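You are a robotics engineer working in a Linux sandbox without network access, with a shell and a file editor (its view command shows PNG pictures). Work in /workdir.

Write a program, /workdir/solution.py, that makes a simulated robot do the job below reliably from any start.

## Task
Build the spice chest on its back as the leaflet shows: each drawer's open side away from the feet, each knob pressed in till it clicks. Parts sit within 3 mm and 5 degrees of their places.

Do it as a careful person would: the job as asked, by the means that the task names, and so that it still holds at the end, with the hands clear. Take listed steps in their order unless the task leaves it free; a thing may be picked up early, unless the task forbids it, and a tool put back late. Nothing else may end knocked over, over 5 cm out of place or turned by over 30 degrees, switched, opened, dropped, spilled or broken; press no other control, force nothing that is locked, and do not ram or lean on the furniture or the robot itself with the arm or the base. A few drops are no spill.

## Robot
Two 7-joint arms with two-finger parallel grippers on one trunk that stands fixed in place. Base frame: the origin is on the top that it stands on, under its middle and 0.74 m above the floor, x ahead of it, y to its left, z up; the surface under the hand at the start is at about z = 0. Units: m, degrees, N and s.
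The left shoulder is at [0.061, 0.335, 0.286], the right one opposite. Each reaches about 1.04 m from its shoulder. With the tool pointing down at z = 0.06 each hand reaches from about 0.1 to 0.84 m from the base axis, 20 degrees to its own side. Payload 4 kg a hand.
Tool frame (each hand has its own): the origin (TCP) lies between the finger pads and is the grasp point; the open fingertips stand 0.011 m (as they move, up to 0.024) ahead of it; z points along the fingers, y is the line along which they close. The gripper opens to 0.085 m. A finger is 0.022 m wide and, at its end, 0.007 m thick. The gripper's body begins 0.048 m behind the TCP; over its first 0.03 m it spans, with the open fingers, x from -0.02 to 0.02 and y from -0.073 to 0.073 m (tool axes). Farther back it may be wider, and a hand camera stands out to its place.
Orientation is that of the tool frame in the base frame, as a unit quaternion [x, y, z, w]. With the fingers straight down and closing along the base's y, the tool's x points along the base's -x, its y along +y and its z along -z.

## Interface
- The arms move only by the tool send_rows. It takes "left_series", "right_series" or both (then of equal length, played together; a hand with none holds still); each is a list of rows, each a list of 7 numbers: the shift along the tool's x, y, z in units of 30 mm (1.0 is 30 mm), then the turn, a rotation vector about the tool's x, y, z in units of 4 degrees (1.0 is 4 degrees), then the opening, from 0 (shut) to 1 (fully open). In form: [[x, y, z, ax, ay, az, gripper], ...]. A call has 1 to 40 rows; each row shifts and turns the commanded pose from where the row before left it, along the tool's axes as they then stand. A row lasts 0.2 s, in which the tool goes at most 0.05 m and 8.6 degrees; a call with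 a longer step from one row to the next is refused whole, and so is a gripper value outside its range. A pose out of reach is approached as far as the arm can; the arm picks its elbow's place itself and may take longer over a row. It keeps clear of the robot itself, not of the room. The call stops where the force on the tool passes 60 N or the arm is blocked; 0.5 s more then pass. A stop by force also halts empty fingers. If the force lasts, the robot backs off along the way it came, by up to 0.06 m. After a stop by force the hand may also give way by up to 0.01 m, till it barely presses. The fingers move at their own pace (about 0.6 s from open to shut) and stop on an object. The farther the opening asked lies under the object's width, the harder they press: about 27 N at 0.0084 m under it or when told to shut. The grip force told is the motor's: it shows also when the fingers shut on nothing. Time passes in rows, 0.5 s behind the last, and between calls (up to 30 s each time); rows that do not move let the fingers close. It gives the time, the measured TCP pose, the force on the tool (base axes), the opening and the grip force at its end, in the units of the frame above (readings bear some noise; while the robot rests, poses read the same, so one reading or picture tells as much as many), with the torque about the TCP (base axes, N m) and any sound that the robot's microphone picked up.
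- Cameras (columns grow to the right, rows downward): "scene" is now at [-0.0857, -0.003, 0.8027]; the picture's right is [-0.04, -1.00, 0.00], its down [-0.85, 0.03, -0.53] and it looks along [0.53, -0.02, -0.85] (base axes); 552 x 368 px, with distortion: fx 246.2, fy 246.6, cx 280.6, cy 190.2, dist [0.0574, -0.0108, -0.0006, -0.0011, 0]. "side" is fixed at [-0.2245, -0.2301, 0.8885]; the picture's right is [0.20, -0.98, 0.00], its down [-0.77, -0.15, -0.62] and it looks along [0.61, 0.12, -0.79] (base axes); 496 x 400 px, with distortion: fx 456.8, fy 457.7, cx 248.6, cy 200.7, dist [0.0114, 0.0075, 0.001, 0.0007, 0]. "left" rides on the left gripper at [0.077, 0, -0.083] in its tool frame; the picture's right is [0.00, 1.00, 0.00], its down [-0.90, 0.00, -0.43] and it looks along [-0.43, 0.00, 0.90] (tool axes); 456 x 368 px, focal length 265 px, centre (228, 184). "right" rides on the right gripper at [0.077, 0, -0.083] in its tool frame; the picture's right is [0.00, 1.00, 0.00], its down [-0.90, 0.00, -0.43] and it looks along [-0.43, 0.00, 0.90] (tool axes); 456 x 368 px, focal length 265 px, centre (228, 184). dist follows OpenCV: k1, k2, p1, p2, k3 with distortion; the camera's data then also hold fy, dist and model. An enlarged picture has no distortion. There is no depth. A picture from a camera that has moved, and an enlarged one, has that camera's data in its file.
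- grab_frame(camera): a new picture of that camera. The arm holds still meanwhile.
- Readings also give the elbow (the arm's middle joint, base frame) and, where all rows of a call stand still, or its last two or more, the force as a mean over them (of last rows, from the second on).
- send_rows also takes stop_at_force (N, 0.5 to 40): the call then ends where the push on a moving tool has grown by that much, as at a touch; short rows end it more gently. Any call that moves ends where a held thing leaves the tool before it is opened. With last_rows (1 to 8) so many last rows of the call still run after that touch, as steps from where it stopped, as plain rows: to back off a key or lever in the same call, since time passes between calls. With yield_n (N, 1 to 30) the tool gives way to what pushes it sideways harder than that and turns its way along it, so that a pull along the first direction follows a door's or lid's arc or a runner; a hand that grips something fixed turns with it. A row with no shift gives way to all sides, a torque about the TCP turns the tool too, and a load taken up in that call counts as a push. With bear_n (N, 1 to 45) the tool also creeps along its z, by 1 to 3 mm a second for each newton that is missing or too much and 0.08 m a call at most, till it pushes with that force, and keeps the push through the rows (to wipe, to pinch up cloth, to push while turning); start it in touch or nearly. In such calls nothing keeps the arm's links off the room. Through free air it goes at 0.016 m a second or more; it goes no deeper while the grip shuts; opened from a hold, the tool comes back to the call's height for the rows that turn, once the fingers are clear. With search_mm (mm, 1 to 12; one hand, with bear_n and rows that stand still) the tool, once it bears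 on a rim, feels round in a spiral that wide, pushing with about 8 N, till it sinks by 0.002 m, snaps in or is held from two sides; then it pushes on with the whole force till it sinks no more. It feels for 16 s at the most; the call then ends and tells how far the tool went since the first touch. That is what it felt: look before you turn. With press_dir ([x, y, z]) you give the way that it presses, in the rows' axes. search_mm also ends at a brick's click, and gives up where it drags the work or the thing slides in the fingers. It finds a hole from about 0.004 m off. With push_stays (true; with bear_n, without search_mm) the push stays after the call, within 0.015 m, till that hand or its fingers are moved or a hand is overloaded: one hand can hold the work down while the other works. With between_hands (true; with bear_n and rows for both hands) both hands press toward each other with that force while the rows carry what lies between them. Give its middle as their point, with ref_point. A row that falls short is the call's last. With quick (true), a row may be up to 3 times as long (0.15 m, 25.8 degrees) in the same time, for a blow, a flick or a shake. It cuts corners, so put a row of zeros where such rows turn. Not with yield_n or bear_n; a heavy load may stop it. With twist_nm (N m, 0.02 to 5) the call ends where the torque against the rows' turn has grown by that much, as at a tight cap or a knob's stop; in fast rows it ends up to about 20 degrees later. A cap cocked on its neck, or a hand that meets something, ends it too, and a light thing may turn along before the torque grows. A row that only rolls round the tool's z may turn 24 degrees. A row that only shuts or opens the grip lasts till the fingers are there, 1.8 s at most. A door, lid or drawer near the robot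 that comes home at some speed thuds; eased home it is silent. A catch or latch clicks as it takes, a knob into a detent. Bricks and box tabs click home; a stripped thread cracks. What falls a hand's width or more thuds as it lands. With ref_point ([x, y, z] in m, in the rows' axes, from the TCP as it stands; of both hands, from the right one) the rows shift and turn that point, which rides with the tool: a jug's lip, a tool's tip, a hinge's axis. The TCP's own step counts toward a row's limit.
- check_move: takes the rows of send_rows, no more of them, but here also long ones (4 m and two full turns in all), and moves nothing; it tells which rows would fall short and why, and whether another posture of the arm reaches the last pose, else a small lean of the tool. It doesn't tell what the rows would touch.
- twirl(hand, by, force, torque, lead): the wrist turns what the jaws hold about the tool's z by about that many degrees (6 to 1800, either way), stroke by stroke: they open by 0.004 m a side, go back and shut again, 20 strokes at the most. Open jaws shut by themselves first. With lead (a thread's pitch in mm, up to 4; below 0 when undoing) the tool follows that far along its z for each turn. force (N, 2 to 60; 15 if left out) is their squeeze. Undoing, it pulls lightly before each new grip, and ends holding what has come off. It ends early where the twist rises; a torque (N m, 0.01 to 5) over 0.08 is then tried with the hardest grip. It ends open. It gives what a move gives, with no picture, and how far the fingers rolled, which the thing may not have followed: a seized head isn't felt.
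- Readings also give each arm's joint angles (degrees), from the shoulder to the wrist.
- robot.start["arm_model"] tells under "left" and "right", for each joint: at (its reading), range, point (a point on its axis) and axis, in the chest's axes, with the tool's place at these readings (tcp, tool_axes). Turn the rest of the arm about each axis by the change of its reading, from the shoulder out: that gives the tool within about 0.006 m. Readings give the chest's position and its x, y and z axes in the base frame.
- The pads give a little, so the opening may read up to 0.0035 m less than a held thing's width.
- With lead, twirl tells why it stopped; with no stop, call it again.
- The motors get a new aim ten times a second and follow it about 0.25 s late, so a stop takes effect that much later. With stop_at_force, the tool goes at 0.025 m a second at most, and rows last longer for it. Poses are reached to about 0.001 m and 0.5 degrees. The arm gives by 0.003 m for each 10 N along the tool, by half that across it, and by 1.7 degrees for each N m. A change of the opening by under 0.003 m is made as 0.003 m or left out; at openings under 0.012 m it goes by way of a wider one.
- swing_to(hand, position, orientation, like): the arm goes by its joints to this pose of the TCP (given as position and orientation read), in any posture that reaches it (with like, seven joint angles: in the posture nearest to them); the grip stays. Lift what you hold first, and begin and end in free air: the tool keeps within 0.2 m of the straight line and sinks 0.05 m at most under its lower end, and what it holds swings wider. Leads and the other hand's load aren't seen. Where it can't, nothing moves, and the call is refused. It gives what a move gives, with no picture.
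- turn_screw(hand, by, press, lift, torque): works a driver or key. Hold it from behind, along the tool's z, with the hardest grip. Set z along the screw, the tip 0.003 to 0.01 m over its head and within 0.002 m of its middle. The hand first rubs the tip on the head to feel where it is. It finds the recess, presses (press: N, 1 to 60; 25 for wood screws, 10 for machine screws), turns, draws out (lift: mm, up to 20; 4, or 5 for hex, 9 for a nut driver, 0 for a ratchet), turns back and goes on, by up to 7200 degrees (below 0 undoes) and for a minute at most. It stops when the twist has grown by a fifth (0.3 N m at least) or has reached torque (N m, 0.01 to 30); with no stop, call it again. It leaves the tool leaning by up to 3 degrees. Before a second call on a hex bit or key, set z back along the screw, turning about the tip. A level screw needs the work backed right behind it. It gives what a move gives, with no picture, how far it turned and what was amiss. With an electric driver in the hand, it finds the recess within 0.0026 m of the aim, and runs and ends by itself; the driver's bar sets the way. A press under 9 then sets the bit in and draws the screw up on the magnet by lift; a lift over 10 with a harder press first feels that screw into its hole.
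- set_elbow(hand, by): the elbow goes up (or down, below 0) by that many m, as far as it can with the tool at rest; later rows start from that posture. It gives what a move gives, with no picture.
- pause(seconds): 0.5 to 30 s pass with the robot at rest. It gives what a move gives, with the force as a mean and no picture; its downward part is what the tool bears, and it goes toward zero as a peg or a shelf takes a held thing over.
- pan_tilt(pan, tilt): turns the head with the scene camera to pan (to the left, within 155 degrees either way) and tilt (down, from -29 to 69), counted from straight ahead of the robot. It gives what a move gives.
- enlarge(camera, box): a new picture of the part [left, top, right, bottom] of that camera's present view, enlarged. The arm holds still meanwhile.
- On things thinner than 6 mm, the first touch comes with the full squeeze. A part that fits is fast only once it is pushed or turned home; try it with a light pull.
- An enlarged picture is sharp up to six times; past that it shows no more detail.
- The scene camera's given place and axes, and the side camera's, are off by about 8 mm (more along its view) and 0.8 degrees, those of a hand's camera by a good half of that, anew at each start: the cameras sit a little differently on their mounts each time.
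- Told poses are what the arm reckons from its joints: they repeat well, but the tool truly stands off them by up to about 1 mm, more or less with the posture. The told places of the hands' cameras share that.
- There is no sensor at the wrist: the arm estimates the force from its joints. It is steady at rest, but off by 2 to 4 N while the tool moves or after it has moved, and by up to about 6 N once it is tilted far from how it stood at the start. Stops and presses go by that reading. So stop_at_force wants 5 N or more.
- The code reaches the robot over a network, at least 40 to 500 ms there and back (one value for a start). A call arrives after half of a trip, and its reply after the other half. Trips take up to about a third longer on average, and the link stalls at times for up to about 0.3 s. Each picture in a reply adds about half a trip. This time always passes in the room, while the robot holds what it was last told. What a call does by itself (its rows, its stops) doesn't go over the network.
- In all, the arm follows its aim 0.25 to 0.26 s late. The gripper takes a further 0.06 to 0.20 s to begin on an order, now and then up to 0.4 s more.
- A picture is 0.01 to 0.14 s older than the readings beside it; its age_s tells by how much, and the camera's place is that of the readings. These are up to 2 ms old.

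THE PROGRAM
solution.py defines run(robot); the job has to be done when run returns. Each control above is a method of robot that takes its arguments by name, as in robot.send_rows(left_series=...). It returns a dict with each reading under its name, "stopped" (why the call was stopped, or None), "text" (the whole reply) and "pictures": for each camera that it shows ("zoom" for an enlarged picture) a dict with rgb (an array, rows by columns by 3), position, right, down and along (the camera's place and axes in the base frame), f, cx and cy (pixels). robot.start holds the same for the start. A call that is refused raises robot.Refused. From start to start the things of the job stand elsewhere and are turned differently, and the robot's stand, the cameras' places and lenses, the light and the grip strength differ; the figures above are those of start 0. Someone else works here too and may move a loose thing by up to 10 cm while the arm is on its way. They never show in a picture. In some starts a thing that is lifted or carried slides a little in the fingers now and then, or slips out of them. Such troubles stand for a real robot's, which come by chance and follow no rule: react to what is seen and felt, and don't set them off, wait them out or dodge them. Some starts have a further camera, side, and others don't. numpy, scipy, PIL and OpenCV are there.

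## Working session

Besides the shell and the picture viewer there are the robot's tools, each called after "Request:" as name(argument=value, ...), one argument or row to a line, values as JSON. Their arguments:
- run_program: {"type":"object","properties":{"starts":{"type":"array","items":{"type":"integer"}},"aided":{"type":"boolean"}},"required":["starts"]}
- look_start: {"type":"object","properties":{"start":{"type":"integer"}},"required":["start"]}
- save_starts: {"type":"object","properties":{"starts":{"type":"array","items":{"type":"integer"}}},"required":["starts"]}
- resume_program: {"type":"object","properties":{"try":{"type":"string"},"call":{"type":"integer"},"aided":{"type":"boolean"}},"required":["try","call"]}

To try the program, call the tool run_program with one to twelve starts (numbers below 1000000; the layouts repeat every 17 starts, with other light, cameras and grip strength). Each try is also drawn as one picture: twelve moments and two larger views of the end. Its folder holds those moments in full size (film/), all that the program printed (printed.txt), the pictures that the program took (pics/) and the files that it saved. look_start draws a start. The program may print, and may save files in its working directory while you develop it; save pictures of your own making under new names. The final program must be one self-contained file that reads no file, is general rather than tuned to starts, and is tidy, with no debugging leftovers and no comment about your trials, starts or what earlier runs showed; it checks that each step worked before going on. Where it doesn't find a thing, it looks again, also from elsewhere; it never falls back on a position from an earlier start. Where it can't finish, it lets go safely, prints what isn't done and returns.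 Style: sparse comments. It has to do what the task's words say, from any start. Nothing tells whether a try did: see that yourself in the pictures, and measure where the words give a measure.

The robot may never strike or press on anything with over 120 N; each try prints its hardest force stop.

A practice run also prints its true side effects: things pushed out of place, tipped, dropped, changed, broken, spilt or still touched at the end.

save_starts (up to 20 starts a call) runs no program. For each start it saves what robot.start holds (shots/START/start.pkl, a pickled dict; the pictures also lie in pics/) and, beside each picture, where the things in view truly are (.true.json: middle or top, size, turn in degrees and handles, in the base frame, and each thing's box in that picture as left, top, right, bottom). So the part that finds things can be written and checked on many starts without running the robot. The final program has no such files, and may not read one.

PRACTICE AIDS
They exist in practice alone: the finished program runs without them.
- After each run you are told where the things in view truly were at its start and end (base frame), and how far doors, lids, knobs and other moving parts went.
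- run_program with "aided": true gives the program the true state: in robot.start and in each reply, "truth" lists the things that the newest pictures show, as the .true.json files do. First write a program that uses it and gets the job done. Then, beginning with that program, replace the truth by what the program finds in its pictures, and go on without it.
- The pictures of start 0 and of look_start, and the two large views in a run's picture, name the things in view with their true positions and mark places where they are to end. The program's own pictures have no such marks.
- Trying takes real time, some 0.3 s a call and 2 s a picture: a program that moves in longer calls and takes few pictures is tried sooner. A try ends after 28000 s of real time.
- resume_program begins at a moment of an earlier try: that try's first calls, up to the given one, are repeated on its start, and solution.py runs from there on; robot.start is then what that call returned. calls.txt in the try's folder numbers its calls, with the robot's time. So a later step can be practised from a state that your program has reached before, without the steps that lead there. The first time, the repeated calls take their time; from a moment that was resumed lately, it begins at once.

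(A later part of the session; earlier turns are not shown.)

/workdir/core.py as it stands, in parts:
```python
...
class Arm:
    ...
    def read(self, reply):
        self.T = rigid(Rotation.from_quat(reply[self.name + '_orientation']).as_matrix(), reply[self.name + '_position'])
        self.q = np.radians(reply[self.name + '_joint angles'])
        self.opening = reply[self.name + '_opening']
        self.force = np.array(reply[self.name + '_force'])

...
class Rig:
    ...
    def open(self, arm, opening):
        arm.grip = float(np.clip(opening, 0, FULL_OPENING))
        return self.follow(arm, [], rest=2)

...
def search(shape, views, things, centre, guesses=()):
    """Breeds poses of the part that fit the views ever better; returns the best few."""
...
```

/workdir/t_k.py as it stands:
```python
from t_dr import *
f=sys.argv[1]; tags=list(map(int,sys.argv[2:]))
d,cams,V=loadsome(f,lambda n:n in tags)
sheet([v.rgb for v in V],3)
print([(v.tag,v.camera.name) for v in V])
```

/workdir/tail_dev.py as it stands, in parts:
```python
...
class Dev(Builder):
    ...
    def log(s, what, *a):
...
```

Request:
run_program(
  starts=[54,55,56,57,58,59,60,61,62,63],
)

```text
start 54: the program ran to its end; ended at 1336 s after 663 calls; force stops 0; side effects: none; picture: runs/039_start54/film.png
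truly, at the start (base frame, m): spice chest carcass middle [0.274, 0.23, 0.047], turned -81.0 degrees; single groove shelf middle [0.399, 0.493, 0.046], turned -88.0 degrees; double groove shelf middle [0.441, 0.495, 0.046], turned -88.0 degrees; wide divider middle [0.355, 0.537, 0.046], turned -88.0 degrees; narrow divider middle [0.359, 0.447, 0.046], turned -88.0 degrees; long drawer box middle [0.17, -0.063, 0.04], turned 67.0 degrees; deep drawer box middle [0.47, 0.196, 0.04], turned -33.0 degrees; deep drawer box middle [0.288, -0.186, 0.04], turned 142.0 degrees; shallow drawer box middle [0.366, -0.01, 0.04], turned -45.0 degrees; shallow drawer box middle [0.473, -0.078, 0.04], turned 26.0 degrees; turned walnut knob middle [0.133, 0.541, 0.008], turned 136.0 degrees; turned walnut knob middle [0.184, 0.597, 0.008], turned -83.0 degrees; turned walnut knob middle [0.205, 0.392, 0.008], turned 132.0 degrees; turned walnut knob middle [0.306, 0.627, 0.008], turned 25.0 degrees; turned walnut knob middle [0.457, 0.368, 0.008], turned -27.0 degrees; turned walnut knob middle [0.126, 0.238, 0.008], turned -109.0 degrees
truly, at the end (base frame, m): spice chest carcass middle [0.273, 0.23, 0.047], turned -81.0 degrees; single groove shelf middle [0.26, 0.228, 0.046], turned -81.0 degrees; double groove shelf middle [0.311, 0.236, 0.046], turned -81.0 degrees; wide divider middle [0.285, 0.232, 0.046], turned 9.0 degrees; narrow divider middle [0.333, 0.24, 0.046], turned 8.0 degrees; long drawer box middle [0.23, 0.223, 0.046], turned -81.0 degrees; deep drawer box middle [0.279, 0.275, 0.046], turned -81.0 degrees; deep drawer box middle [0.292, 0.189, 0.046], turned -82.0 degrees; shallow drawer box middle [0.327, 0.282, 0.046], turned -81.0 degrees; shallow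 drawer box middle [0.34, 0.197, 0.046], turned -81.0 degrees; turned walnut knob middle [0.292, 0.189, 0.093], turned -52.0 degrees; turned walnut knob middle [0.327, 0.282, 0.093], turned -22.0 degrees; turned walnut knob middle [0.237, 0.18, 0.093], turned 23.0 degrees; turned walnut knob middle [0.34, 0.197, 0.093], turned -7.0 degrees; turned walnut knob middle [0.279, 0.275, 0.093], turned -37.0 degrees; turned walnut knob middle [0.224, 0.266, 0.093], turned -35.0 degrees
clock 1335.8 calls 663 pictures 122 MB 223

start 55: the program ran to its end; ended at 1344 s after 638 calls; force stops 0; side effects: none; picture: runs/039_start55/film.png
truly, at the start (base frame, m): spice chest carcass middle [0.296, 0.23, 0.047], turned -90.0 degrees; single groove shelf middle [0.321, 0.496, 0.046], turned -92.0 degrees; double groove shelf middle [0.363, 0.494, 0.046], turned -92.0 degrees; wide divider middle [0.281, 0.542, 0.046], turned -92.0 degrees; narrow divider middle [0.277, 0.453, 0.046], turned -92.0 degrees; long drawer box middle [0.135, 0.012, 0.04], turned -72.0 degrees; deep drawer box middle [0.296, 0.003, 0.04], turned -23.0 degrees; deep drawer box middle [0.51, 0.034, 0.04], turned 14.0 degrees; shallow drawer box middle [0.444, 0.18, 0.04], turned -111.0 degrees; shallow drawer box middle [0.522, -0.121, 0.04], turned 31.0 degrees; turned walnut knob middle [0.187, 0.632, 0.008], turned -50.0 degrees; turned walnut knob middle [0.437, 0.445, 0.008], turned 98.0 degrees; turned walnut knob middle [0.176, 0.312, 0.008], turned -45.0 degrees; turned walnut knob middle [0.094, 0.397, 0.008], turned -158.0 degrees; turned walnut knob middle [0.124, 0.511, 0.008], turned 171.0 degrees; turned walnut knob middle [0.121, 0.593, 0.008], turned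 121.0 degrees
truly, at the end (base frame, m): spice chest carcass middle [0.303, 0.231, 0.047], turned -92.0 degrees; single groove shelf middle [0.289, 0.232, 0.046], turned -92.0 degrees; double groove shelf middle [0.341, 0.23, 0.046], turned -92.0 degrees; wide divider middle [0.315, 0.231, 0.046], turned -2.0 degrees; narrow divider middle [0.363, 0.229, 0.046], turned -2.0 degrees; long drawer box middle [0.26, 0.233, 0.046], turned -92.0 degrees; deep drawer box middle [0.317, 0.274, 0.046], turned -92.0 degrees; deep drawer box middle [0.314, 0.187, 0.046], turned -92.0 degrees; shallow drawer box middle [0.365, 0.272, 0.046], turned -92.0 degrees; shallow drawer box middle [0.361, 0.186, 0.046], turned -92.0 degrees; turned walnut knob middle [0.365, 0.272, 0.093], turned -31.0 degrees; turned walnut knob middle [0.258, 0.19, 0.093], turned -46.0 degrees; turned walnut knob middle [0.361, 0.186, 0.093], turned -47.0 degrees; turned walnut knob middle [0.261, 0.277, 0.093], turned -32.0 degrees; turned walnut knob middle [0.317, 0.274, 0.093], turned -32.0 degrees; turned walnut knob middle [0.314, 0.187, 0.093], turned -47.0 degrees
clock 1344.0 calls 637 pictures 131 MB 212

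start 56: the program ran to its end; ended at 1543 s after 693 calls; force stops 0; side effects: none; picture: runs/039_start56/film.png
truly, at the start (base frame, m): spice chest carcass middle [0.275, 0.141, 0.047], turned 178.0 degrees; single groove shelf middle [0.393, 0.458, 0.046], turned -104.0 degrees; double groove shelf middle [0.434, 0.448, 0.046], turned -104.0 degrees; wide divider middle [0.363, 0.511, 0.046], turned -104.0 degrees; narrow divider middle [0.342, 0.424, 0.046], turned -104.0 degrees; long drawer box middle [0.116, -0.021, 0.04], turned -96.0 degrees; deep drawer box middle [0.367, -0.04, 0.04], turned 152.0 degrees; deep drawer box middle [0.45, -0.191, 0.04], turned 145.0 degrees; shallow drawer box middle [0.244, -0.17, 0.04], turned -93.0 degrees; shallow drawer box middle [0.428, 0.144, 0.04], turned -111.0 degrees; turned walnut knob middle [0.359, 0.625, 0.008], turned 62.0 degrees; turned walnut knob middle [0.1, 0.162, 0.008], turned 140.0 degrees; turned walnut knob middle [0.456, 0.307, 0.008], turned 177.0 degrees; turned walnut knob middle [0.135, 0.55, 0.008], turned 62.0 degrees; turned walnut knob middle [0.226, 0.597, 0.008], turned 114.0 degrees; turned walnut knob middle [0.129, 0.576, 0.008], turned -99.0 degrees
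truly, at the end (base frame, m): spice chest carcass middle [0.275, 0.14, 0.047], turned 178.0 degrees; single groove shelf middle [0.275, 0.154, 0.046], turned 178.0 degrees; double groove shelf middle [0.274, 0.101, 0.046], turned 178.0 degrees; wide divider middle [0.275, 0.128, 0.046], turned -92.0 degrees; narrow divider middle [0.274, 0.079, 0.046], turned -91.0 degrees; long drawer box middle [0.276, 0.184, 0.046], turned 178.0 degrees; deep drawer box middle [0.318, 0.126, 0.046], turned 178.0 degrees; deep drawer box middle [0.232, 0.128, 0.046], turned 178.0 degrees; shallow drawer box middle [0.231, 0.081, 0.046], turned 178.0 degrees; shallow drawer box middle [0.317, 0.078, 0.046], turned 178.0 degrees; turned walnut knob middle [0.317, 0.078, 0.093], turned -61.0 degrees; turned walnut knob middle [0.233, 0.185, 0.093], turned 43.0 degrees; turned walnut knob middle [0.32, 0.183, 0.093], turned -48.0 degrees; turned walnut knob middle [0.318, 0.126, 0.093], turned -2.0 degrees; turned walnut knob middle [0.232, 0.128, 0.093], turned -58.0 degrees; turned walnut knob middle [0.231, 0.081, 0.093], turned -77.0 degrees
clock 1542.5 calls 693 pictures 137 MB 270

start 57: the program ran to its end; ended at 1567 s after 697 calls; force stops 0; side effects: none; picture: runs/039_start57/film.png
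truly, at the start (base frame, m): spice chest carcass middle [0.315, -0.019, 0.047], turned 9.0 degrees; single groove shelf middle [0.27, 0.228, 0.046], turned -87.0 degrees; double groove shelf middle [0.312, 0.23, 0.046], turned -87.0 degrees; wide divider middle [0.226, 0.271, 0.046], turned -87.0 degrees; narrow divider middle [0.23, 0.181, 0.046], turned -87.0 degrees; long drawer box middle [0.101, -0.001, 0.04], turned 86.0 degrees; deep drawer box middle [0.285, -0.277, 0.04], turned 51.0 degrees; deep drawer box middle [0.132, -0.158, 0.04], turned -125.0 degrees; shallow drawer box middle [-0.066, -0.137, 0.04], turned 62.0 degrees; shallow drawer box middle [0.468, -0.301, 0.04], turned 8.0 degrees; turned walnut knob middle [0.423, 0.186, 0.008], turned -84.0 degrees; turned walnut knob middle [0.093, 0.203, 0.008], turned -7.0 degrees; turned walnut knob middle [0.135, 0.339, 0.008], turned 38.0 degrees; turned walnut knob middle [0.385, 0.324, 0.008], turned 71.0 degrees; turned walnut knob middle [0.078, 0.144, 0.008], turned -73.0 degrees; turned walnut knob middle [0.368, 0.194, 0.008], turned -147.0 degrees
truly, at the end (base frame, m): spice chest carcass middle [0.315, -0.018, 0.047], turned 9.0 degrees; single groove shelf middle [0.318, -0.031, 0.046], turned 9.0 degrees; double groove shelf middle [0.309, 0.02, 0.046], turned 9.0 degrees; wide divider middle [0.314, -0.006, 0.046], turned -81.0 degrees; narrow divider middle [0.306, 0.042, 0.046], turned 99.0 degrees; long drawer box middle [0.322, -0.061, 0.046], turned 9.0 degrees; deep drawer box middle [0.357, 0.001, 0.046], turned 9.0 degrees; deep drawer box middle [0.271, -0.012, 0.046], turned 9.0 degrees; shallow drawer box middle [0.263, 0.036, 0.046], turned 9.0 degrees; shallow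 drawer box middle [0.35, 0.048, 0.046], turned 9.0 degrees; turned walnut knob middle [0.365, -0.054, 0.093], turned 24.0 degrees; turned walnut knob middle [0.263, 0.036, 0.093], turned 38.0 degrees; turned walnut knob middle [0.35, 0.048, 0.093], turned 105.0 degrees; turned walnut knob middle [0.357, 0.001, 0.093], turned -69.0 degrees; turned walnut knob middle [0.271, -0.012, 0.093], turned -67.0 degrees; turned walnut knob middle [0.279, -0.068, 0.093], turned -81.0 degrees
clock 1567.1 calls 697 pictures 120 MB 271

start 58: the program ran to its end; ended at 1342 s after 641 calls; force stops 0; side effects: none; picture: runs/039_start58/film.png
truly, at the start (base frame, m): spice chest carcass middle [0.314, -0.033, 0.047], turned -96.0 degrees; single groove shelf middle [0.343, 0.199, 0.046], turned -80.0 degrees; double groove shelf middle [0.384, 0.207, 0.046], turned -80.0 degrees; wide divider middle [0.294, 0.237, 0.046], turned -80.0 degrees; narrow divider middle [0.309, 0.148, 0.046], turned -80.0 degrees; long drawer box middle [0.511, -0.359, 0.04], turned 116.0 degrees; deep drawer box middle [0.2, -0.193, 0.04], turned 14.0 degrees; deep drawer box middle [0.365, -0.196, 0.04], turned 11.0 degrees; shallow drawer box middle [0.39, -0.315, 0.04], turned -95.0 degrees; shallow drawer box middle [0.322, -0.405, 0.04], turned 98.0 degrees; turned walnut knob middle [0.133, 0.302, 0.008], turned 130.0 degrees; turned walnut knob middle [0.479, 0.132, 0.008], turned -10.0 degrees; turned walnut knob middle [0.104, 0.015, 0.008], turned 158.0 degrees; turned walnut knob middle [0.446, 0.163, 0.008], turned -177.0 degrees; turned walnut knob middle [0.149, 0.228, 0.008], turned 68.0 degrees; turned walnut knob middle [0.106, 0.192, 0.008],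 turned -154.0 degrees
truly, at the end (base frame, m): spice chest carcass middle [0.314, -0.033, 0.047], turned -96.0 degrees; single groove shelf middle [0.301, -0.032, 0.046], turned -96.0 degrees; double groove shelf middle [0.353, -0.037, 0.046], turned -96.0 degrees; wide divider middle [0.327, -0.034, 0.046], turned -6.0 degrees; narrow divider middle [0.374, -0.039, 0.046], turned -6.0 degrees; long drawer box middle [0.272, -0.029, 0.046], turned -96.0 degrees; deep drawer box middle [0.323, -0.077, 0.046], turned -96.0 degrees; deep drawer box middle [0.332, 0.008, 0.046], turned -96.0 degrees; shallow drawer box middle [0.379, 0.004, 0.046], turned -96.0 degrees; shallow drawer box middle [0.37, -0.082, 0.046], turned -96.0 degrees; turned walnut knob middle [0.37, -0.082, 0.093], turned -95.0 degrees; turned walnut knob middle [0.267, -0.072, 0.093], turned 40.0 degrees; turned walnut knob middle [0.276, 0.014, 0.093], turned -66.0 degrees; turned walnut knob middle [0.332, 0.008, 0.093], turned -66.0 degrees; turned walnut knob middle [0.379, 0.004, 0.093], turned -65.0 degrees; turned walnut knob middle [0.323, -0.077, 0.093], turned 24.0 degrees
clock 1342.3 calls 641 pictures 117 MB 248

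start 59: the program ran to its end; ended at 1835 s after 756 calls; force stops 0; side effects: none; picture: runs/039_start59/film.png
truly, at the start (base frame, m): spice chest carcass middle [0.295, -0.07, 0.047], turned -90.0 degrees; single groove shelf middle [0.329, 0.237, 0.046], turned -85.0 degrees; double groove shelf middle [0.371, 0.24, 0.046], turned -85.0 degrees; wide divider middle [0.283, 0.278, 0.046], turned -85.0 degrees; narrow divider middle [0.291, 0.188, 0.046], turned -85.0 degrees; long drawer box middle [0.058, -0.167, 0.04], turned -138.0 degrees; deep drawer box middle [0.28, -0.252, 0.04], turned -86.0 degrees; deep drawer box middle [0.44, -0.365, 0.04], turned -32.0 degrees; shallow drawer box middle [0.451, 0.017, 0.04], turned 107.0 degrees; shallow drawer box middle [0.465, -0.103, 0.04], turned -92.0 degrees; turned walnut knob middle [0.421, 0.106, 0.008], turned -130.0 degrees; turned walnut knob middle [0.427, 0.242, 0.008], turned -152.0 degrees; turned walnut knob middle [0.227, 0.31, 0.008], turned 53.0 degrees; turned walnut knob middle [0.187, 0.298, 0.008], turned -143.0 degrees; turned walnut knob middle [0.158, 0.003, 0.008], turned 68.0 degrees; leaflet middle [0.612, -0.182, 0.133], turned -89.0 degrees
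truly, at the end (base frame, m): spice chest carcass middle [0.296, -0.07, 0.047], turned -90.0 degrees; single groove shelf middle [0.282, -0.069, 0.046], turned -90.0 degrees; double groove shelf middle [0.334, -0.07, 0.046], turned -90.0 degrees; wide divider middle [0.308, -0.069, 0.046], turned 0.0 degrees; narrow divider middle [0.356, -0.07, 0.046], turned 0.0 degrees; long drawer box middle [0.253, -0.069, 0.046], turned -90.0 degrees; deep drawer box middle [0.308, -0.026, 0.046], turned -90.0 degrees; deep drawer box middle [0.308, -0.113, 0.046], turned -90.0 degrees; shallow drawer box middle [0.356, -0.027, 0.046], turned -90.0 degrees; shallow drawer box middle [0.356, -0.113, 0.046], turned -90.0 degrees; turned walnut knob middle [0.308, -0.026, 0.093], turned 29.0 degrees; turned walnut knob middle [0.308, -0.113, 0.093], turned -90.0 degrees; turned walnut knob middle [0.356, -0.027, 0.093], turned -61.0 degrees; turned walnut knob middle [0.356, -0.113, 0.093], turned -76.0 degrees; turned walnut knob middle [0.253, -0.026, 0.093], turned 75.0 degrees; turned walnut knob middle [0.252, -0.113, 0.093], turned -90.0 degrees
clock 1834.4 calls 756 pictures 133 MB 270

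start 60: the program ran to its end; ended at 3527 s after 1469 calls; force stops 0; side effects: sc knob4 on the floor; picture: runs/039_start60/film.png
truly, at the start (base frame, m): spice chest carcass middle [0.564, -0.091, 0.047], turned 93.0 degrees; single groove shelf middle [0.258, -0.028, 0.046], turned -1.0 degrees; double groove shelf middle [0.259, 0.014, 0.046], turned -1.0 degrees; wide divider middle [0.212, -0.069, 0.046], turned -1.0 degrees; narrow divider middle [0.302, -0.07, 0.046], turned -1.0 degrees; long drawer box middle [0.754, -0.159, 0.04], turned -94.0 degrees; deep drawer box middle [0.409, 0.097, 0.04], turned 177.0 degrees; deep drawer box middle [0.896, -0.094, 0.04], turned -35.0 degrees; shallow drawer box middle [0.747, 0.004, 0.04], turned 132.0 degrees; shallow drawer box middle [0.889, 0.082, 0.04], turned 102.0 degrees; turned walnut knob middle [0.36, -0.146, 0.008], turned -149.0 degrees; turned walnut knob middle [0.386, -0.26, 0.008], turned -53.0 degrees; turned walnut knob middle [0.373, -0.196, 0.008], turned -30.0 degrees; turned walnut knob middle [0.406, -0.238, 0.008], turned 86.0 degrees; turned walnut knob middle [0.381, 0.046, 0.008], turned 95.0 degrees; turned walnut knob middle [0.607, -0.252, 0.008], turned 121.0 degrees
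truly, at the end (base frame, m): spice chest carcass middle [0.564, -0.091, 0.047], turned 93.0 degrees; single groove shelf middle [0.578, -0.09, 0.046], turned 93.0 degrees; double groove shelf middle [0.526, -0.092, 0.046], turned 93.0 degrees; wide divider middle [0.552, -0.091, 0.046], turned 3.0 degrees; narrow divider middle [0.504, -0.094, 0.046], turned 3.0 degrees; long drawer box middle [0.608, -0.089, 0.046], turned 93.0 degrees; deep drawer box middle [0.554, -0.134, 0.046], turned 93.0 degrees; deep drawer box middle [0.55, -0.048, 0.046], turned 93.0 degrees; shallow drawer box middle [0.506, -0.137, 0.046], turned 93.0 degrees; shallow drawer box middle [0.502, -0.049, 0.046], turned 93.0 degrees; turned walnut knob middle [0.55, -0.048, 0.093], turned -42.0 degrees; turned walnut knob middle [0.506, -0.137, 0.093], turned 92.0 degrees; turned walnut knob middle [0.554, -0.134, 0.093], turned -161.0 degrees; turned walnut knob middle [-0.616, -1.337, -0.732], turned 167.0 degrees; turned walnut knob middle [0.606, -0.045, 0.093], turned 47.0 degrees; turned walnut knob middle [0.61, -0.132, 0.093], turned 78.0 degrees
ne 2440, in install
    raise Trouble(f'a {shape.name} is not in its place' + ''.join(f': {last}' for last in troubles[-1:]))
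<run_path>.Trouble: a knob is not in its place: a knob is not to be found

clock 3526.0 calls 1469 pictures 317 MB 274

start 61: the program ran to its end; ended at 1687 s after 767 calls; force stops 0; side effects: none; picture: runs/039_start61/film.png
truly, at the start (base frame, m): spice chest carcass middle [0.293, 0.261, 0.047], turned -4.0 degrees; single groove shelf middle [0.348, 0.53, 0.046], turned -94.0 degrees; double groove shelf middle [0.39, 0.526, 0.046], turned -94.0 degrees; wide divider middle [0.31, 0.578, 0.046], turned -94.0 degrees; narrow divider middle [0.303, 0.488, 0.046], turned -94.0 degrees; long drawer box middle [0.214, -0.136, 0.04], turned 146.0 degrees; deep drawer box middle [0.103, 0.144, 0.04], turned -35.0 degrees; deep drawer box middle [0.24, 0.082, 0.04], turned 174.0 degrees; shallow drawer box middle [0.353, 0.013, 0.04], turned 10.0 degrees; shallow drawer box middle [0.575, -0.085, 0.04], turned 164.0 degrees; turned walnut knob middle [0.131, 0.454, 0.008], turned -70.0 degrees; turned walnut knob middle [0.426, 0.332, 0.008], turned 138.0 degrees; turned walnut knob middle [0.086, 0.211, 0.008], turned -175.0 degrees; turned walnut knob middle [0.458, 0.519, 0.008], turned 22.0 degrees; turned walnut knob middle [0.19, 0.576, 0.008], turned 141.0 degrees; turned walnut knob middle [0.133, 0.281, 0.008], turned 92.0 degrees
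truly, at the end (base frame, m): spice chest carcass middle [0.293, 0.262, 0.047], turned -4.0 degrees; single groove shelf middle [0.292, 0.248, 0.046], turned -4.0 degrees; double groove shelf middle [0.295, 0.3, 0.046], turned -4.0 degrees; wide divider middle [0.294, 0.274, 0.046], turned -93.0 degrees; narrow divider middle [0.296, 0.322, 0.046], turned 86.0 degrees; long drawer box middle [0.29, 0.219, 0.046], turned -4.0 degrees; deep drawer box middle [0.337, 0.271, 0.046], turned -4.0 degrees; deep drawer box middle [0.251, 0.277, 0.046], turned -4.0 degrees; shallow drawer box middle [0.253, 0.325, 0.046], turned -4.0 degrees; shallow drawer box middle [0.339, 0.32, 0.046], turned -4.0 degrees; turned walnut knob middle [0.337, 0.271, 0.093], turned -34.0 degrees; turned walnut knob middle [0.333, 0.216, 0.093], turned -34.0 degrees; turned walnut knob middle [0.251, 0.277, 0.093], turned -33.0 degrees; turned walnut knob middle [0.339, 0.32, 0.093], turned -64.0 degrees; turned walnut knob middle [0.253, 0.325, 0.093], turned 24.0 degrees; turned walnut knob middle [0.246, 0.222, 0.093], turned -36.0 degrees
clock 1686.8 calls 766 pictures 133 MB 219

start 62: the program ran to its end; ended at 1514 s after 708 calls; force stops 0; side effects: none; picture: runs/039_start62/film.png
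truly, at the start (base frame, m): spice chest carcass middle [0.474, -0.12, 0.047], turned -90.0 degrees; single groove shelf middle [0.241, -0.026, 0.046], turned 3.0 degrees; double groove shelf middle [0.239, 0.016, 0.046], turned 3.0 degrees; wide divider middle [0.199, -0.07, 0.046], turned 3.0 degrees; narrow divider middle [0.289, -0.065, 0.046], turned 3.0 degrees; long drawer box middle [0.667, -0.269, 0.04], turned -107.0 degrees; deep drawer box middle [0.793, -0.153, 0.04], turned -63.0 degrees; deep drawer box middle [0.685, -0.101, 0.04], turned -31.0 degrees; shallow drawer box middle [0.72, 0.037, 0.04], turned 83.0 degrees; shallow drawer box middle [0.866, 0.053, 0.04], turned -104.0 degrees; turned walnut knob middle [0.281, -0.205, 0.008], turned -164.0 degrees; turned walnut knob middle [0.407, 0.079, 0.008], turned -161.0 degrees; turned walnut knob middle [0.558, 0.091, 0.008], turned -32.0 degrees; turned walnut knob middle [0.158, -0.16, 0.008], turned 26.0 degrees; turned walnut knob middle [0.204, -0.24, 0.008], turned -81.0 degrees; turned walnut knob middle [0.182, 0.08, 0.008], turned -1.0 degrees
truly, at the end (base frame, m): spice chest carcass middle [0.475, -0.12, 0.047], turned -90.0 degrees; single groove shelf middle [0.462, -0.12, 0.046], turned -90.0 degrees; double groove shelf middle [0.514, -0.12, 0.046], turned 90.0 degrees; wide divider middle [0.488, -0.12, 0.046], turned 180.0 degrees; narrow divider middle [0.536, -0.12, 0.046], turned 180.0 degrees; long drawer box middle [0.432, -0.119, 0.046], turned -90.0 degrees; deep drawer box middle [0.488, -0.163, 0.046], turned -90.0 degrees; deep drawer box middle [0.488, -0.076, 0.046], turned -90.0 degrees; shallow drawer box middle [0.536, -0.076, 0.046], turned -90.0 degrees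; shallow drawer box middle [0.535, -0.163, 0.046], turned -90.0 degrees; turned walnut knob middle [0.432, -0.162, 0.093], turned 44.0 degrees; turned walnut knob middle [0.432, -0.075, 0.093], turned -141.0 degrees; turned walnut knob middle [0.488, -0.076, 0.093], turned -120.0 degrees; turned walnut knob middle [0.536, -0.076, 0.093], turned -30.0 degrees; turned walnut knob middle [0.488, -0.163, 0.093], turned 30.0 degrees; turned walnut knob middle [0.535, -0.163, 0.093], turned -159.0 degrees
clock 1514.0 calls 708 pictures 142 MB 235

start 63: the program ran to its end; ended at 1629 s after 794 calls; force stops 0; side effects: none; picture: runs/039_start63/film.png
truly, at the start (base frame, m): spice chest carcass middle [0.152, 0.15, 0.047], turned -87.0 degrees; single groove shelf middle [0.318, 0.431, 0.046], turned -87.0 degrees; double groove shelf middle [0.36, 0.433, 0.046], turned -87.0 degrees; wide divider middle [0.274, 0.474, 0.046], turned -87.0 degrees; narrow divider middle [0.278, 0.384, 0.046], turned -87.0 degrees; long drawer box middle [0.216, -0.071, 0.04], turned -173.0 degrees; deep drawer box middle [0.368, 0.182, 0.04], turned -29.0 degrees; deep drawer box middle [0.488, -0.248, 0.04], turned -90.0 degrees; shallow drawer box middle [0.377, -0.092, 0.04], turned 151.0 degrees; shallow drawer box middle [0.397, 0.02, 0.04], turned 91.0 degrees; turned walnut knob middle [0.143, 0.368, 0.008], turned 178.0 degrees; turned walnut knob middle [0.427, 0.386, 0.008], turned -106.0 degrees; turned walnut knob middle [0.14, 0.319, 0.008], turned 134.0 degrees; turned walnut knob middle [0.44, 0.263, 0.008], turned 93.0 degrees; turned walnut knob middle [0.1, 0.466, 0.008], turned 111.0 degrees; turned walnut knob middle [0.406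, 0.341, 0.008], turned 149.0 degrees
truly, at the end (base frame, m): spice chest carcass middle [0.153, 0.15, 0.047], turned -87.0 degrees; single groove shelf middle [0.14, 0.149, 0.046], turned -87.0 degrees; double groove shelf middle [0.192, 0.152, 0.046], turned 93.0 degrees; wide divider middle [0.165, 0.15, 0.046], turned -177.0 degrees; narrow divider middle [0.213, 0.153, 0.046], turned -178.0 degrees; long drawer box middle [0.11, 0.148, 0.046], turned -87.0 degrees; deep drawer box middle [0.164, 0.193, 0.046], turned -87.0 degrees; deep drawer box middle [0.168, 0.107, 0.046], turned -87.0 degrees; shallow drawer box middle [0.216, 0.11, 0.046], turned -88.0 degrees; shallow drawer box middle [0.212, 0.196, 0.046], turned -87.0 degrees; turned walnut knob middle [0.216, 0.11, 0.093], turned 107.0 degrees; turned walnut knob middle [0.212, 0.196, 0.093], turned -58.0 degrees; turned walnut knob middle [0.108, 0.192, 0.093], turned -90.0 degrees; turned walnut knob middle [0.112, 0.105, 0.093], turned 46.0 degrees; turned walnut knob middle [0.164, 0.193, 0.093], turned -112.0 degrees; turned walnut knob middle [0.168, 0.107, 0.093], turned 61.0 degrees
clock 1628.5 calls 793 pictures 147 MB 244
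```

```bash
cd /workdir; ./br.sh 039_start60 | grep -v "seek knob\|block" | head -50; ./br.sh 039_start5{4,5,6,7,8,9} 039_start6{1,2,3} | grep -E "==|TROUBLE|route|swept|thumb|thud|pop|Error" | cut -c1-150
```

```text
== 039_start60
234/4 TROUBLE the right hand did not get hold of a long drawer
253/4 review [ 0.75 -0.16  0.04] long drawer
333/6 plan deep drawer left 3.0 1.0 stopover 
450/8 chest 0.6763 [565.51 -91.55   0.44] 92.4773
450/8 home 0.6176 [ 0.11 -1.06  0.33  0.06  0.04 -0.01]
450/9 plan knob right 4.0 1.0 stopover 
502/10 plan knob right 4.0 1.0 stopover 
556/11 plan knob left 5.8126 1.0 stopover 
  call 565 send_rows heard: thud, thud, thud, thud
566/11 TROUBLE the left hand did not get hold of a knob
590/11 review [ 0.41 -0.24  0.01] knob
626/11 review [ 0.05 -0.47  0.02] knob
720/13 plan knob right 4.6667 1.0 stopover 
778/14 sight 0.1464 0.3367 [-0.67  3.46  1.89  2.1   0.74 -0.  ]
778/14 TROUBLE a knob is not where it was
795/14 review [0.67 0.7  0.01] knob
822/14 review [ 0.39 -0.26  0.01] knob
848/14 review [0.29 0.43 0.02] knob
925/14 review [ 0.04 -0.47  0.02] knob
925/14 TROUBLE a knob is not to be found
943/14 review [0.67 0.7  0.01] knob
969/14 review [ 0.39 -0.26  0.01] knob
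994/14 review [0.29 0.43 0.02] knob
1061/14 sight 0.4175 0.0996 [-0.8  -1.51  4.74 -2.25  0.13 -0.  ]
1061/14 TROUBLE a knob is not where it was
1063/14 swept right [0.01 9.34] [  -0.   -9.   46.  129.   16.   79. -144.] [ -50.  -14.    0.  131.   14.   75. -135.] stops so far: 1 stopped in row 6 (right hand
1078/14 review [ 0.03 -0.46  0.01] knob
1098/14 review [0.67 0.7  0.01] knob
1176/14 review [0.3  0.43 0.02] knob
1197/14 review [0.43 0.49 0.02] knob
1201/14 TROUBLE a knob is not to be found
1219/14 review [ 0.03 -0.46  0.01] knob
1239/14 review [0.67 0.7  0.01] knob
1316/14 review [0.3  0.43 0.02] knob
1338/14 review [0.44 0.49 0.02] knob
1342/14 plan knob left 4.0 1.0 stopover 
1348/14 sight 0.3636 0.0 [ 0.8  -5.74 -4.49 -2.25  0.28 -1.69]
1348/14 TROUBLE a knob is not where it was
1364/14 review [0.66 0.71 0.01] knob
1381/14 review [ 0.03 -0.46  0.01] knob
1405/14 review [0.29 0.43 0.02] knob
1469/14 TROUBLE a knob is not to be found
Traceback (most recent call last):
  File "solution.py", line 2540, in run
    b.prepare(); b.finish(0)
  File "solution.py", line 2483, in finish
    s.log('step', n); s.install(shape, seat)
  File "solution.py", line 2440, in install
    raise Trouble(f'a {shape.name} is not in its place' + ''.join(f': {last}' for last in troubles[-1:]))
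== 039_start54
last [655 1314s] thumb [ 0.47  1.53 -0.44] [-2.3 -3.4 18.3] snap
== 039_start55
262/5 TROUBLE a deep drawer is not where it was
434/11 TROUBLE a knob is not where it was
544/14 TROUBLE no hand can take a knob to its place
last [632 1331s] thumb [ 0.71 -0.18  0.06] [-0.5  1.   3.4] snap
== 039_start56
314/7 TROUBLE a shallow drawer slipped out of the left hand
last [687 1525s] thumb [ 0.36 -0.63 -0.57] [-1.6 -1.   1.6] snap
== 039_start57
121/1 TROUBLE a double groove shelf slipped out of the right hand
348/7 route left NONE [ 47.  26.  -1.  99.   0.  54. -56.] [132.  35.   0.  94.  32.  63.  58.] [0.36 0.   0.17] [0.06]
349/7 route left NONE [ 47.  22.  -1.  94.   0.  64. -56.] [132.  35.   0.  94.  32.  63.  58.] [0.36 0.   0.23] [0.16]
350/7 route left NONE [  72.   52.    8.   42.   -6.   86. -118.] [132.  35.   0.  94.  32.  63.  58.] [ 0.28 -0.28  0.21] [0.08]
351/7 route left NONE [  72.   52.    8.   42.   -6.   86. -118.] [ 142.   44.    0.   91.   40.   71. -136.] [ 0.28 -0.28  0.21] [0.08]
352/7 route left NONE [  72.   52.    8.   43.   -6.   85. -118.] [ 142.   44.    0.   91.   40.   71. -136.] [ 0.28 -0.28  0.21] [0.08]
353/7 route left NONE [  72.   52.    8.   43.   -6.   85. -118.] [ 142.   44.    0.   91.   40.   71. -136.] [ 0.28 -0.28  0.21] [0.08]
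354/7 route left NONE [  72.   52.    8.   43.   -6.   85. -118.] [133.  29.   0. 105.  38.  52.  64.] [ 0.28 -0.28  0.21] [0.08]
355/7 route left NONE [  72.   52.    8.   42.   -6.   86. -118.] [133.  29.   0. 105.  38.  52.  64.] [ 0.28 -0.28  0.21] [0.08]
356/7 route left NONE [  72.   52.    8.   42.   -6.   86. -118.] [133.  29.   0. 105.  38.  52.  64.] [ 0.28 -0.28  0.21] [0.08]
504/11 swept left [0.14 0.28] [122.  45. -65. 132.  38.  96. 158.] [141.  59. -35. 134.  52.  71. 151.] left hand out of reach, approached as far as t
514/11 route left NONE [130.  61. -41. 142.  60.  75. 143.] [56. 36.  0. 79. -2. 87. -5.] [0.06 0.15 0.07] [-0.01]
517/11 swept left [ 0.01 56.36] [ 62.  16. -48. 140.  28.  74. 137.] [56. 36.  0. 79. -2. 87. -5.] left hand out of reach, approached as far as the ar
569/13 route left NONE [ 38.  27. -15.  99.   8.  55. -26.] [158.  46.  35. 131.  -2.  48.  35.] [0.35 0.   0.17] [0.04]
570/13 route left NONE [ 37.  23. -15.  93.   7.  65. -24.] [158.  46.  35. 131.  -2.  48.  35.] [0.36 0.   0.23] [0.1]
571/13 route left NONE [ 42.  52. -17.  60.  11. 101.  -6.] [158.  46.  35. 131.  -2.  48.  35.] [ 0.37 -0.01  0.17] [0.04]
572/13 TROUBLE the left arm finds no way
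last [691 1551s] thumb [ 0.55 -0.64 -0.68] [-0.5  1.7  4.4] snap
== 039_start58
last [634 1323s] thumb [ 1.26 -1.12 -0.79] [-4.7  3.1 22.1] snap
== 039_start59
129/1 TROUBLE a double groove shelf slipped out of the left hand
325/7 TROUBLE a shallow drawer slipped out of the right hand
  call 464 send_rows heard: thud stopped in row 8 (left hand): the held thing left the tool
464/9 TROUBLE a knob slipped out of the left hand
  call 568 send_rows heard: thud stopped in row 15 (left hand): the held thing left the tool
568/10 TROUBLE a knob slipped out of the left hand
569/10 route left NONE [ 32.  56.   8.  44. -25. 115.  84.] [ 32.  44.   0.  53.  -9.  98. 148.] [0.44 0.01 0.22] [0.01]
569/10 route left NONE [ 32.  56.   8.  44. -25. 115.  84.] [ 32.  44.   0.  53.  -9.  98. 148.] [0.44 0.01 0.22] [0.01]
569/10 route left NONE [ 32.  56.   8.  44. -25. 115.  84.] [ 32.  44.   0.  53.  -9.  98. 148.] [0.44 0.01 0.22] [0.01]
569/10 route left NONE [ 32.  56.   8.  44. -25. 115.  84.] [ 56.  53.   0.  39.  13. 106.  36.] [0.44 0.01 0.22] [0.01]
569/10 route left NONE [ 32.  56.   8.  44. -25. 115.  84.] [ 56.  53.   0.  39.  13. 106.  36.] [0.44 0.01 0.22] [0.01]
569/10 route left NONE [ 32.  56.   8.  44. -25. 115.  84.] [ 56.  53.   0.  39.  13. 106.  36.] [0.44 0.01 0.22] [0.01]
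569/10 route left NONE [ 32.  56.   8.  44. -25. 115.  84.] [ 21.  43.   0.  60. -17.  92. -50.] [0.44 0.01 0.22] [0.01]
569/10 route left NONE [ 32.  56.   8.  44. -25. 115.  84.] [ 21.  43.   0.  60. -17.  92. -50.] [0.44 0.01 0.22] [0.01]
569/10 route left NONE [ 32.  56.   8.  44. -25. 115.  84.] [ 21.  43.   0.  60. -17.  92. -50.] [0.44 0.01 0.22] [0.01]
569/10 route left NONE [ 32.  56.   8.  44. -25. 115.  84.] [67. 26.  0. 90. 24. 69. 73.] [0.44 0.01 0.22] [0.01]
569/10 route left NONE [ 32.  56.   8.  44. -25. 115.  84.] [67. 26.  0. 90. 24. 69. 73.] [0.44 0.01 0.22] [0.01]
569/10 route left NONE [ 32.  56.   8.  44. -25. 115.  84.] [67. 26.  0. 90. 24. 69. 73.] [0.44 0.01 0.22] [0.01]
569/10 route left NONE [ 32.  56.   8.  44. -25. 115.  84.] [ 16.  16.   0. 106. -27.  55. -92.] [0.44 0.01 0.22] [0.01]
569/10 route left NONE [ 32.  56.   8.  44. -25. 115.  84.] [ 16.  16.   0. 106. -27.  55. -92.] [0.44 0.01 0.22] [0.01]
569/10 route left NONE [ 32.  56.   8.  44. -25. 115.  84.] [ 16.  16.   0. 106. -27.  55. -92.] [0.44 0.01 0.22] [0.01]
last [748 1812s] thumb [ 0.55 -0.86 -0.57] [-2.2  4.2 22. ] snap
== 039_start61
405/9 TROUBLE the right hand did not get hold of a knob
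433/9 TROUBLE a knob is not where it was
last [756 1660s] thumb [ 0.5   0.45 -0.07] [-1.3 -3.8 15. ] snap
== 039_start62
41/14 TROUBLE survey
589/13 TROUBLE a knob slipped out of the left hand
last [700 1491s] thumb [ 0.42 -0.93 -0.22] [-1.4  2.1 14.7] snap
== 039_start63
  call 463 send_rows heard: thud stopped in row 4 (left hand): the held thing left the tool
463/10 TROUBLE a knob slipped out of the left hand
  call 488 send_rows heard: thud stopped in row 8 (left hand): the held thing left the tool
488/10 TROUBLE a knob slipped out of the left hand
509/10 TROUBLE a knob is not where it was
  call 536 send_rows heard: thud stopped in row 16 (left hand): the held thing left the tool
536/10 TROUBLE a knob slipped out of the left hand
last [788 1614s] thumb [ 0.69 -0.88 -1.31] [ 0.9 -1.5 -0.5] snap
```

```bash
cd /workdir; cat > t_kg.py <<'E'
import re,glob,collections,sys
rows=collections.defaultdict(list)
for f in sorted(glob.glob('runs/0[2-9][0-9]_start*/log.txt')):
    if int(f[5:8])<int(sys.argv[1]): continue
    L=[l for l in open(f).read().split('\n')]; cost=None
    for i,l in enumerate(L):
        m=re.match(r'\[\d+ \d+s\] plan (.*?) (left|right) ([\d.]+) ([\d.]+)',l)
        if m: cost=float(m.group(3)) if m.group(1)=='knob' else None
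        m=re.match(r'\[(\d+) \d+s\] sight (.*)',l)
        if m: sight=m.group(2)
        m=re.match(r'\[(\d+) \d+s\] grip (\S+) (\S+) (.*)',l)
        if m and cost is not None:
            nxt=next((x for x in L[i+1:] if re.search('TROUBLE|set down|thumb|plan',x)),'')
            out='miss' if 'get hold' in nxt else 'slip' if 'slipped' in nxt else 'askew' if 'askew' in nxt else 'ok'
            rows[round(cost,2),float(m.group(3))].append(out)
            if out=='miss': print(f[5:-8],m.group(1),cost,m.group(2),m.group(3),m.group(4),'sight',sight)
for k in sorted(rows): print(k,dict(collections.Counter(rows[k])))
E
python3 t_kg.py 25; grep -E "^\[(55[6-9]|56[0-6]) |call 56" runs/039_start60/log.txt | cut -c1-200
```

```text
025_start15 510 6.2856 0.0418 0.0277 [-0.17 -0.93 -9.48  0.1  -0.17 -0.19] sight 1.0 0.0 [-0.19 -0.26  0.43 -0.1  -0.55 -0.31]
025_start16 698 6.2856 0.0425 0.0277 [  0.12  -0.73 -17.22   0.     0.09   0.05] sight 1.0 0.0 [-0.24  0.01  0.01  0.4  -1.26  0.28]
025_start16 725 6.8126 0.0451 0.0309 [ -0.43  -0.4  -16.45   0.21   0.13  -0.16] sight 1.0 0.0217 [-0.17 -0.21 -1.4   1.03 -1.04  1.6 ]
025_start16 770 6.3126 0.0451 0.0309 [  0.5    0.53 -13.2   -0.18  -0.18   0.26] sight 1.0 0.0 [-0.26  0.76  0.01  0.57 -5.04  0.03]
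025_start16 795 6.5 0.0344 0.02 [  0.43   0.69 -15.74  -0.13   0.05  -0.05] sight 1.0 0.0 [-0.34 -0.39  0.46  0.35  0.24  1.08]
025_start16 822 6.5 0.0344 0.02 [ -0.22  -0.59 -16.34   0.03  -0.05   0.26] sight 1.0 0.0 [-0.55 -1.11  1.37  0.56 -1.16 -0.81]
025_start16 847 6.184 0.0385 0.0241 [  0.43  -0.05 -20.8    0.25   0.04  -0.12] sight 1.0 0.0 [-0.51 -0.26  0.94  0.05  0.79  0.61]
026_start19 940 5.7856 0.0187 0.0277 [-0.18 -0.3   0.09 -0.05  0.02 -0.02] sight 0.9786 0.0 [-0.29 -0.47  0.04  0.09 -0.24  0.  ]
026_start28 733 7.0 0.0464 0.032 [ -0.28  -0.67 -13.37   0.01  -0.12  -0.25] sight 0.9847 0.0 [-0.1  -0.68 -0.37 -2.7   1.28 -0.85]
029_start42 508 5.8126 0.0136 0.0309 [ 0.1  -0.07 -0.05  0.06 -0.09  0.36] sight 0.9941 0.0 [-0.36  0.09 -0.38 -0.41 -0.26  0.07]
035_start44 422 5.684 0.0383 0.0241 [-0.31 -0.58 -5.61  0.08  0.09  0.09] sight 1.0 0.0 [-0.29 -0.01 -0.82 -1.04 -1.09  0.07]
035_start44 663 0.0 0.034 0.02 [  0.66   0.12 -12.16   0.24  -0.34   0.06] sight 1.0 0.0 [-0.71 -0.4   0.36  0.65  0.73 -1.02]
035_start44 690 6.3126 0.0 0.0309 [ 0.12  0.4   0.37 -0.3  -0.36 -0.26] sight 0.9533 0.0 [-0.14  0.59 -0.24  1.09  0.2  -0.  ]
035_start45 595 7.1459 0.0449 0.0309 [ -0.55   1.1  -13.21  -0.38   0.14   0.36] sight 1.0 0.0 [-0.09 -1.53  0.07  1.33  2.36  0.  ]
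039_start60 564 5.8126 0.0 0.0309 [-0.26 -0.16  0.14  0.08 -0.19 -0.17] sight 1.0 0.0 [-0.84 -0.76  0.81  0.63  2.11  0.97]
039_start61 403 5.684 0.0378 0.0241 [ 0.5   0.47 -4.69  0.21  0.05 -0.28] sight 0.9803 0.0 [-0.35 -0.13  2.02 -1.23 -0.25 -0.  ]
(0.0, 0.02) {'ok': 123, 'slip': 7, 'miss': 1}
(0.35, 0.02) {'ok': 11}
(0.4, 0.02) {'ok': 69, 'slip': 2}
(0.8, 0.02) {'ok': 26, 'slip': 1}
(2.13, 0.02) {'ok': 19}
(4.0, 0.02) {'ok': 43, 'slip': 1}
(4.67, 0.02) {'ok': 14, 'slip': 4}
(4.68, 0.0241) {'ok': 4}
(5.18, 0.0241) {'ok': 8}
(5.29, 0.0277) {'ok': 2}
(5.33, 0.02) {'ok': 13}
(5.39, 0.02) {'ok': 1}
(5.68, 0.0241) {'ok': 10, 'miss': 2}
(5.79, 0.0277) {'miss': 1, 'ok': 3}
(5.81, 0.0309) {'ok': 4, 'miss': 2}
(5.83, 0.02) {'ok': 1}
(6.0, 0.02) {'ok': 1}
(6.18, 0.0241) {'miss': 1}
(6.29, 0.0277) {'miss': 2, 'ok': 7}
(6.31, 0.0309) {'ok': 4, 'miss': 2}
(6.4, 0.02) {'ok': 2}
(6.5, 0.02) {'miss': 2, 'ok': 3}
(6.79, 0.0277) {'ok': 1, 'slip': 1}
(6.81, 0.0309) {'miss': 1, 'ok': 7}
(7.0, 0.032) {'miss': 1, 'ok': 1, 'slip': 1}
(7.15, 0.0309) {'ok': 1, 'miss': 1}
(7.29, 0.0277) {'ok': 3}
(8.13, 0.02) {'ok': 1}
(8.15, 0.0309) {'ok': 1}
(8.33, 0.032) {'ok': 1}
[556 1238s] step 11
[556 1238s] plan knob left 5.8126 1.0 stopover 
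[561 1250s] sight 1.0 0.0 [-0.84 -0.76  0.81  0.63  2.11  0.97]
[562 1252s] near 0 [-0.52  0.06  0.23] [ 0.08 -0.19 -0.17]
  call 564 send_rows stopped in row 2 (left hand): the held thing left the tool
[564 1256s] grip 0.0 0.0309 [-0.26 -0.16  0.14  0.08 -0.19 -0.17]
  call 565 send_rows heard: thud, thud, thud, thud
[566 1259s] TROUBLE the left hand did not get hold of a knob
```

```bash
cd /workdir; OPENBLAS_NUM_THREADS=1 python3 t_k.py runs/039_start60 560 561 562 563; sed -n 556,567p runs/039_start60/calls.txt
```

```text
[(561, 'left')]
556 1237.6 s send_rows
557 1244.0 s send_rows
558 1247.2 s send_rows
559 1248.8 s send_rows
560 1249.8 s send_rows
561 1250.1 s enlarge
562 1251.8 s send_rows
563 1254.4 s send_rows
564 1255.7 s send_rows
565 1257.5 s send_rows
566 1259.3 s send_rows
567 1261.8 s send_rows
```

```bash
cd /workdir; grep -v -E "\] (near|hold|chest|down|grip|hole|mouth) |force on the tool changed" runs/039_start55/log.txt | awk '/step 11/,0' | cut -c1-160 | grep -v "snap" | head -50; head -5 runs/039_start62/log.txt; cut -d' ' -f4- runs/039_start62/calls.txt | sed -n 1,45p | tr '\n' ' '; OPENBLAS_NUM_THREADS=1 python3 t_k.py runs/039_start62 $(seq 20 41)
```

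```text
[427 837s] step 11
[427 837s] plan knob left 4.0 1.0 stopover 
[434 855s] sight 0.1232 1.0 [ -0.76  -5.01   4.9  -14.5   -0.34  -1.42]
[434 855s] TROUBLE a knob is not where it was
[452 887s] review [0.48 0.46 0.01] knob
[452 887s] retrace rack 0.7106 True
[452 887s] block 0.0 None
[452 887s] seek knob ([584.0, 352.0, 95.0], 24, 105) 0.4355
[452 887s] seek knob ([535.0, 397.0, 24.0], 39, 59) 0.3963
[452 887s] seek knob ([585.0, 353.0, 98.0], -172, 63) 0.4988
[452 887s] seek knob ([533.0, 415.0, 38.0], -165, 52) 0.47
[452 887s] seek knob ([535.0, 398.0, 21.0], -153, 128) 0.44
[452 887s] seek knob ([588.0, 327.0, 86.0], -15, 102) 0.3339
[452 887s] seek knob ([571.0, 454.0, 100.0], 2, 83) 0.5048
[452 887s] seek knob ([570.0, 461.0, 104.0], -160, 96) 0.5146
[452 887s] plan knob left 0.0 1.0  
[460 929s] sight 1.0 0.0 [-0.07 -0.67 -0.45  0.72 -1.05  0.27]
[483 971s] step 12
[483 971s] plan knob left 0.0 1.0  
[489 996s] sight 0.9848 0.0 [-0.12  0.16 -0.98  0.01 -0.52 -0.21]
[514 1036s] step 13
[514 1036s] plan knob left 0.0 1.0  
[520 1063s] sight 0.995 0.0 [-0.18  0.24 -1.    0.19  0.85 -0.25]
[544 1100s] step 14
[544 1100s] TROUBLE no hand can take a knob to its place
[558 1138s] review [0.3  0.23 0.05] knob
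[558 1138s] retrace carcass 0.7195 True
[558 1138s] block 0.6575 [244.09 457.31   8.82]
[558 1138s] seek knob ([381.0, 241.0, 93.0], 1, 80) 0.4914
[558 1138s] seek knob ([381.0, 186.0, 91.0], -178, 86) 0.5192
[558 1138s] seek knob ([172.0, 308.0, 17.0], 0, 147) 0.6693
[558 1138s] seek knob ([382.0, 175.0, 90.0], 0, 80) 0.5042
[558 1138s] seek knob ([382.0, 158.0, 93.0], 25, 96) 0.4425
[558 1138s] seek knob ([381.0, 304.0, 92.0], 2, 78) 0.4473
[558 1138s] seek knob ([383.0, 257.0, 93.0], -173, 82) 0.5021
[558 1138s] seek knob ([284.0, 183.0, 91.0], -168, 73) 0.4194
[576 1189s] review [0.18 0.31 0.01] knob
[576 1189s] retrace rack 0.9221 True
[576 1189s] retrace carcass 0.7011 True
[576 1189s] block 0.9788 [205.99 495.29   9.04]
[576 1189s] seek knob ([201.0, 174.0, 21.0], -168, 11) 0.4818
[576 1189s] seek knob ([176.0, 312.0, 9.0], 35, 73) 0.8385
[576 1189s] plan knob right 5.3333 0.15 stopover 
[586 1234s] sight 0.895 0.0 [-0.81 -0.15 -0.22  0.66 -4.06  0.32]
REFUSED swing_to it found no way there; nothing moved
[599 1263s] set down [-0.7  -0.7   2.39] [ 1.2 -0.4  1.6]
[601 1266s] plan knob left 0.0 1.0  
[611 1295s] sight 1.0 0.0 [ 0.15 -2.57  2.31  3.47  1.03  0.63]
calibration [array([-0.72, -1.15,  7.89,  0.03, -0.31, -0.72]), array([ 4.56,  1.69, -0.41,  0.15,  0.2 , -0.4 ]), array([0., 0., 0., 0., 0., 0.])]
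[41 90s] TROUBLE survey
[99 229s] block 0.9443 [ 241.5  -155.89    8.77]
[105 245s] groove 1 0.9066 0.3867
[110 258s] groove -1 0.8846 0.0149
[116 269s] block 0.8877 [ 241.06 -155.92    8.81]
send_rows send_rows send_rows send_rows send_rows send_rows send_rows send_rows pan_tilt pause enlarge enlarge enlarge enlarge enlarge enlarge send_rows send_rows send_rows swing_to enlarge send_rows swing_to enlarge send_rows swing_to enlarge send_rows send_rows enlarge send_rows send_rows enlarge send_rows enlarge send_rows swing_to enlarge send_rows send_rows enlarge send_rows send_rows send_rows swing_to [(21, 'right'), (24, 'right'), (27, 'right'), (30, 'right'), (33, 'right'), (35, 'right'), (38, 'right'), (41, 'right')]
```

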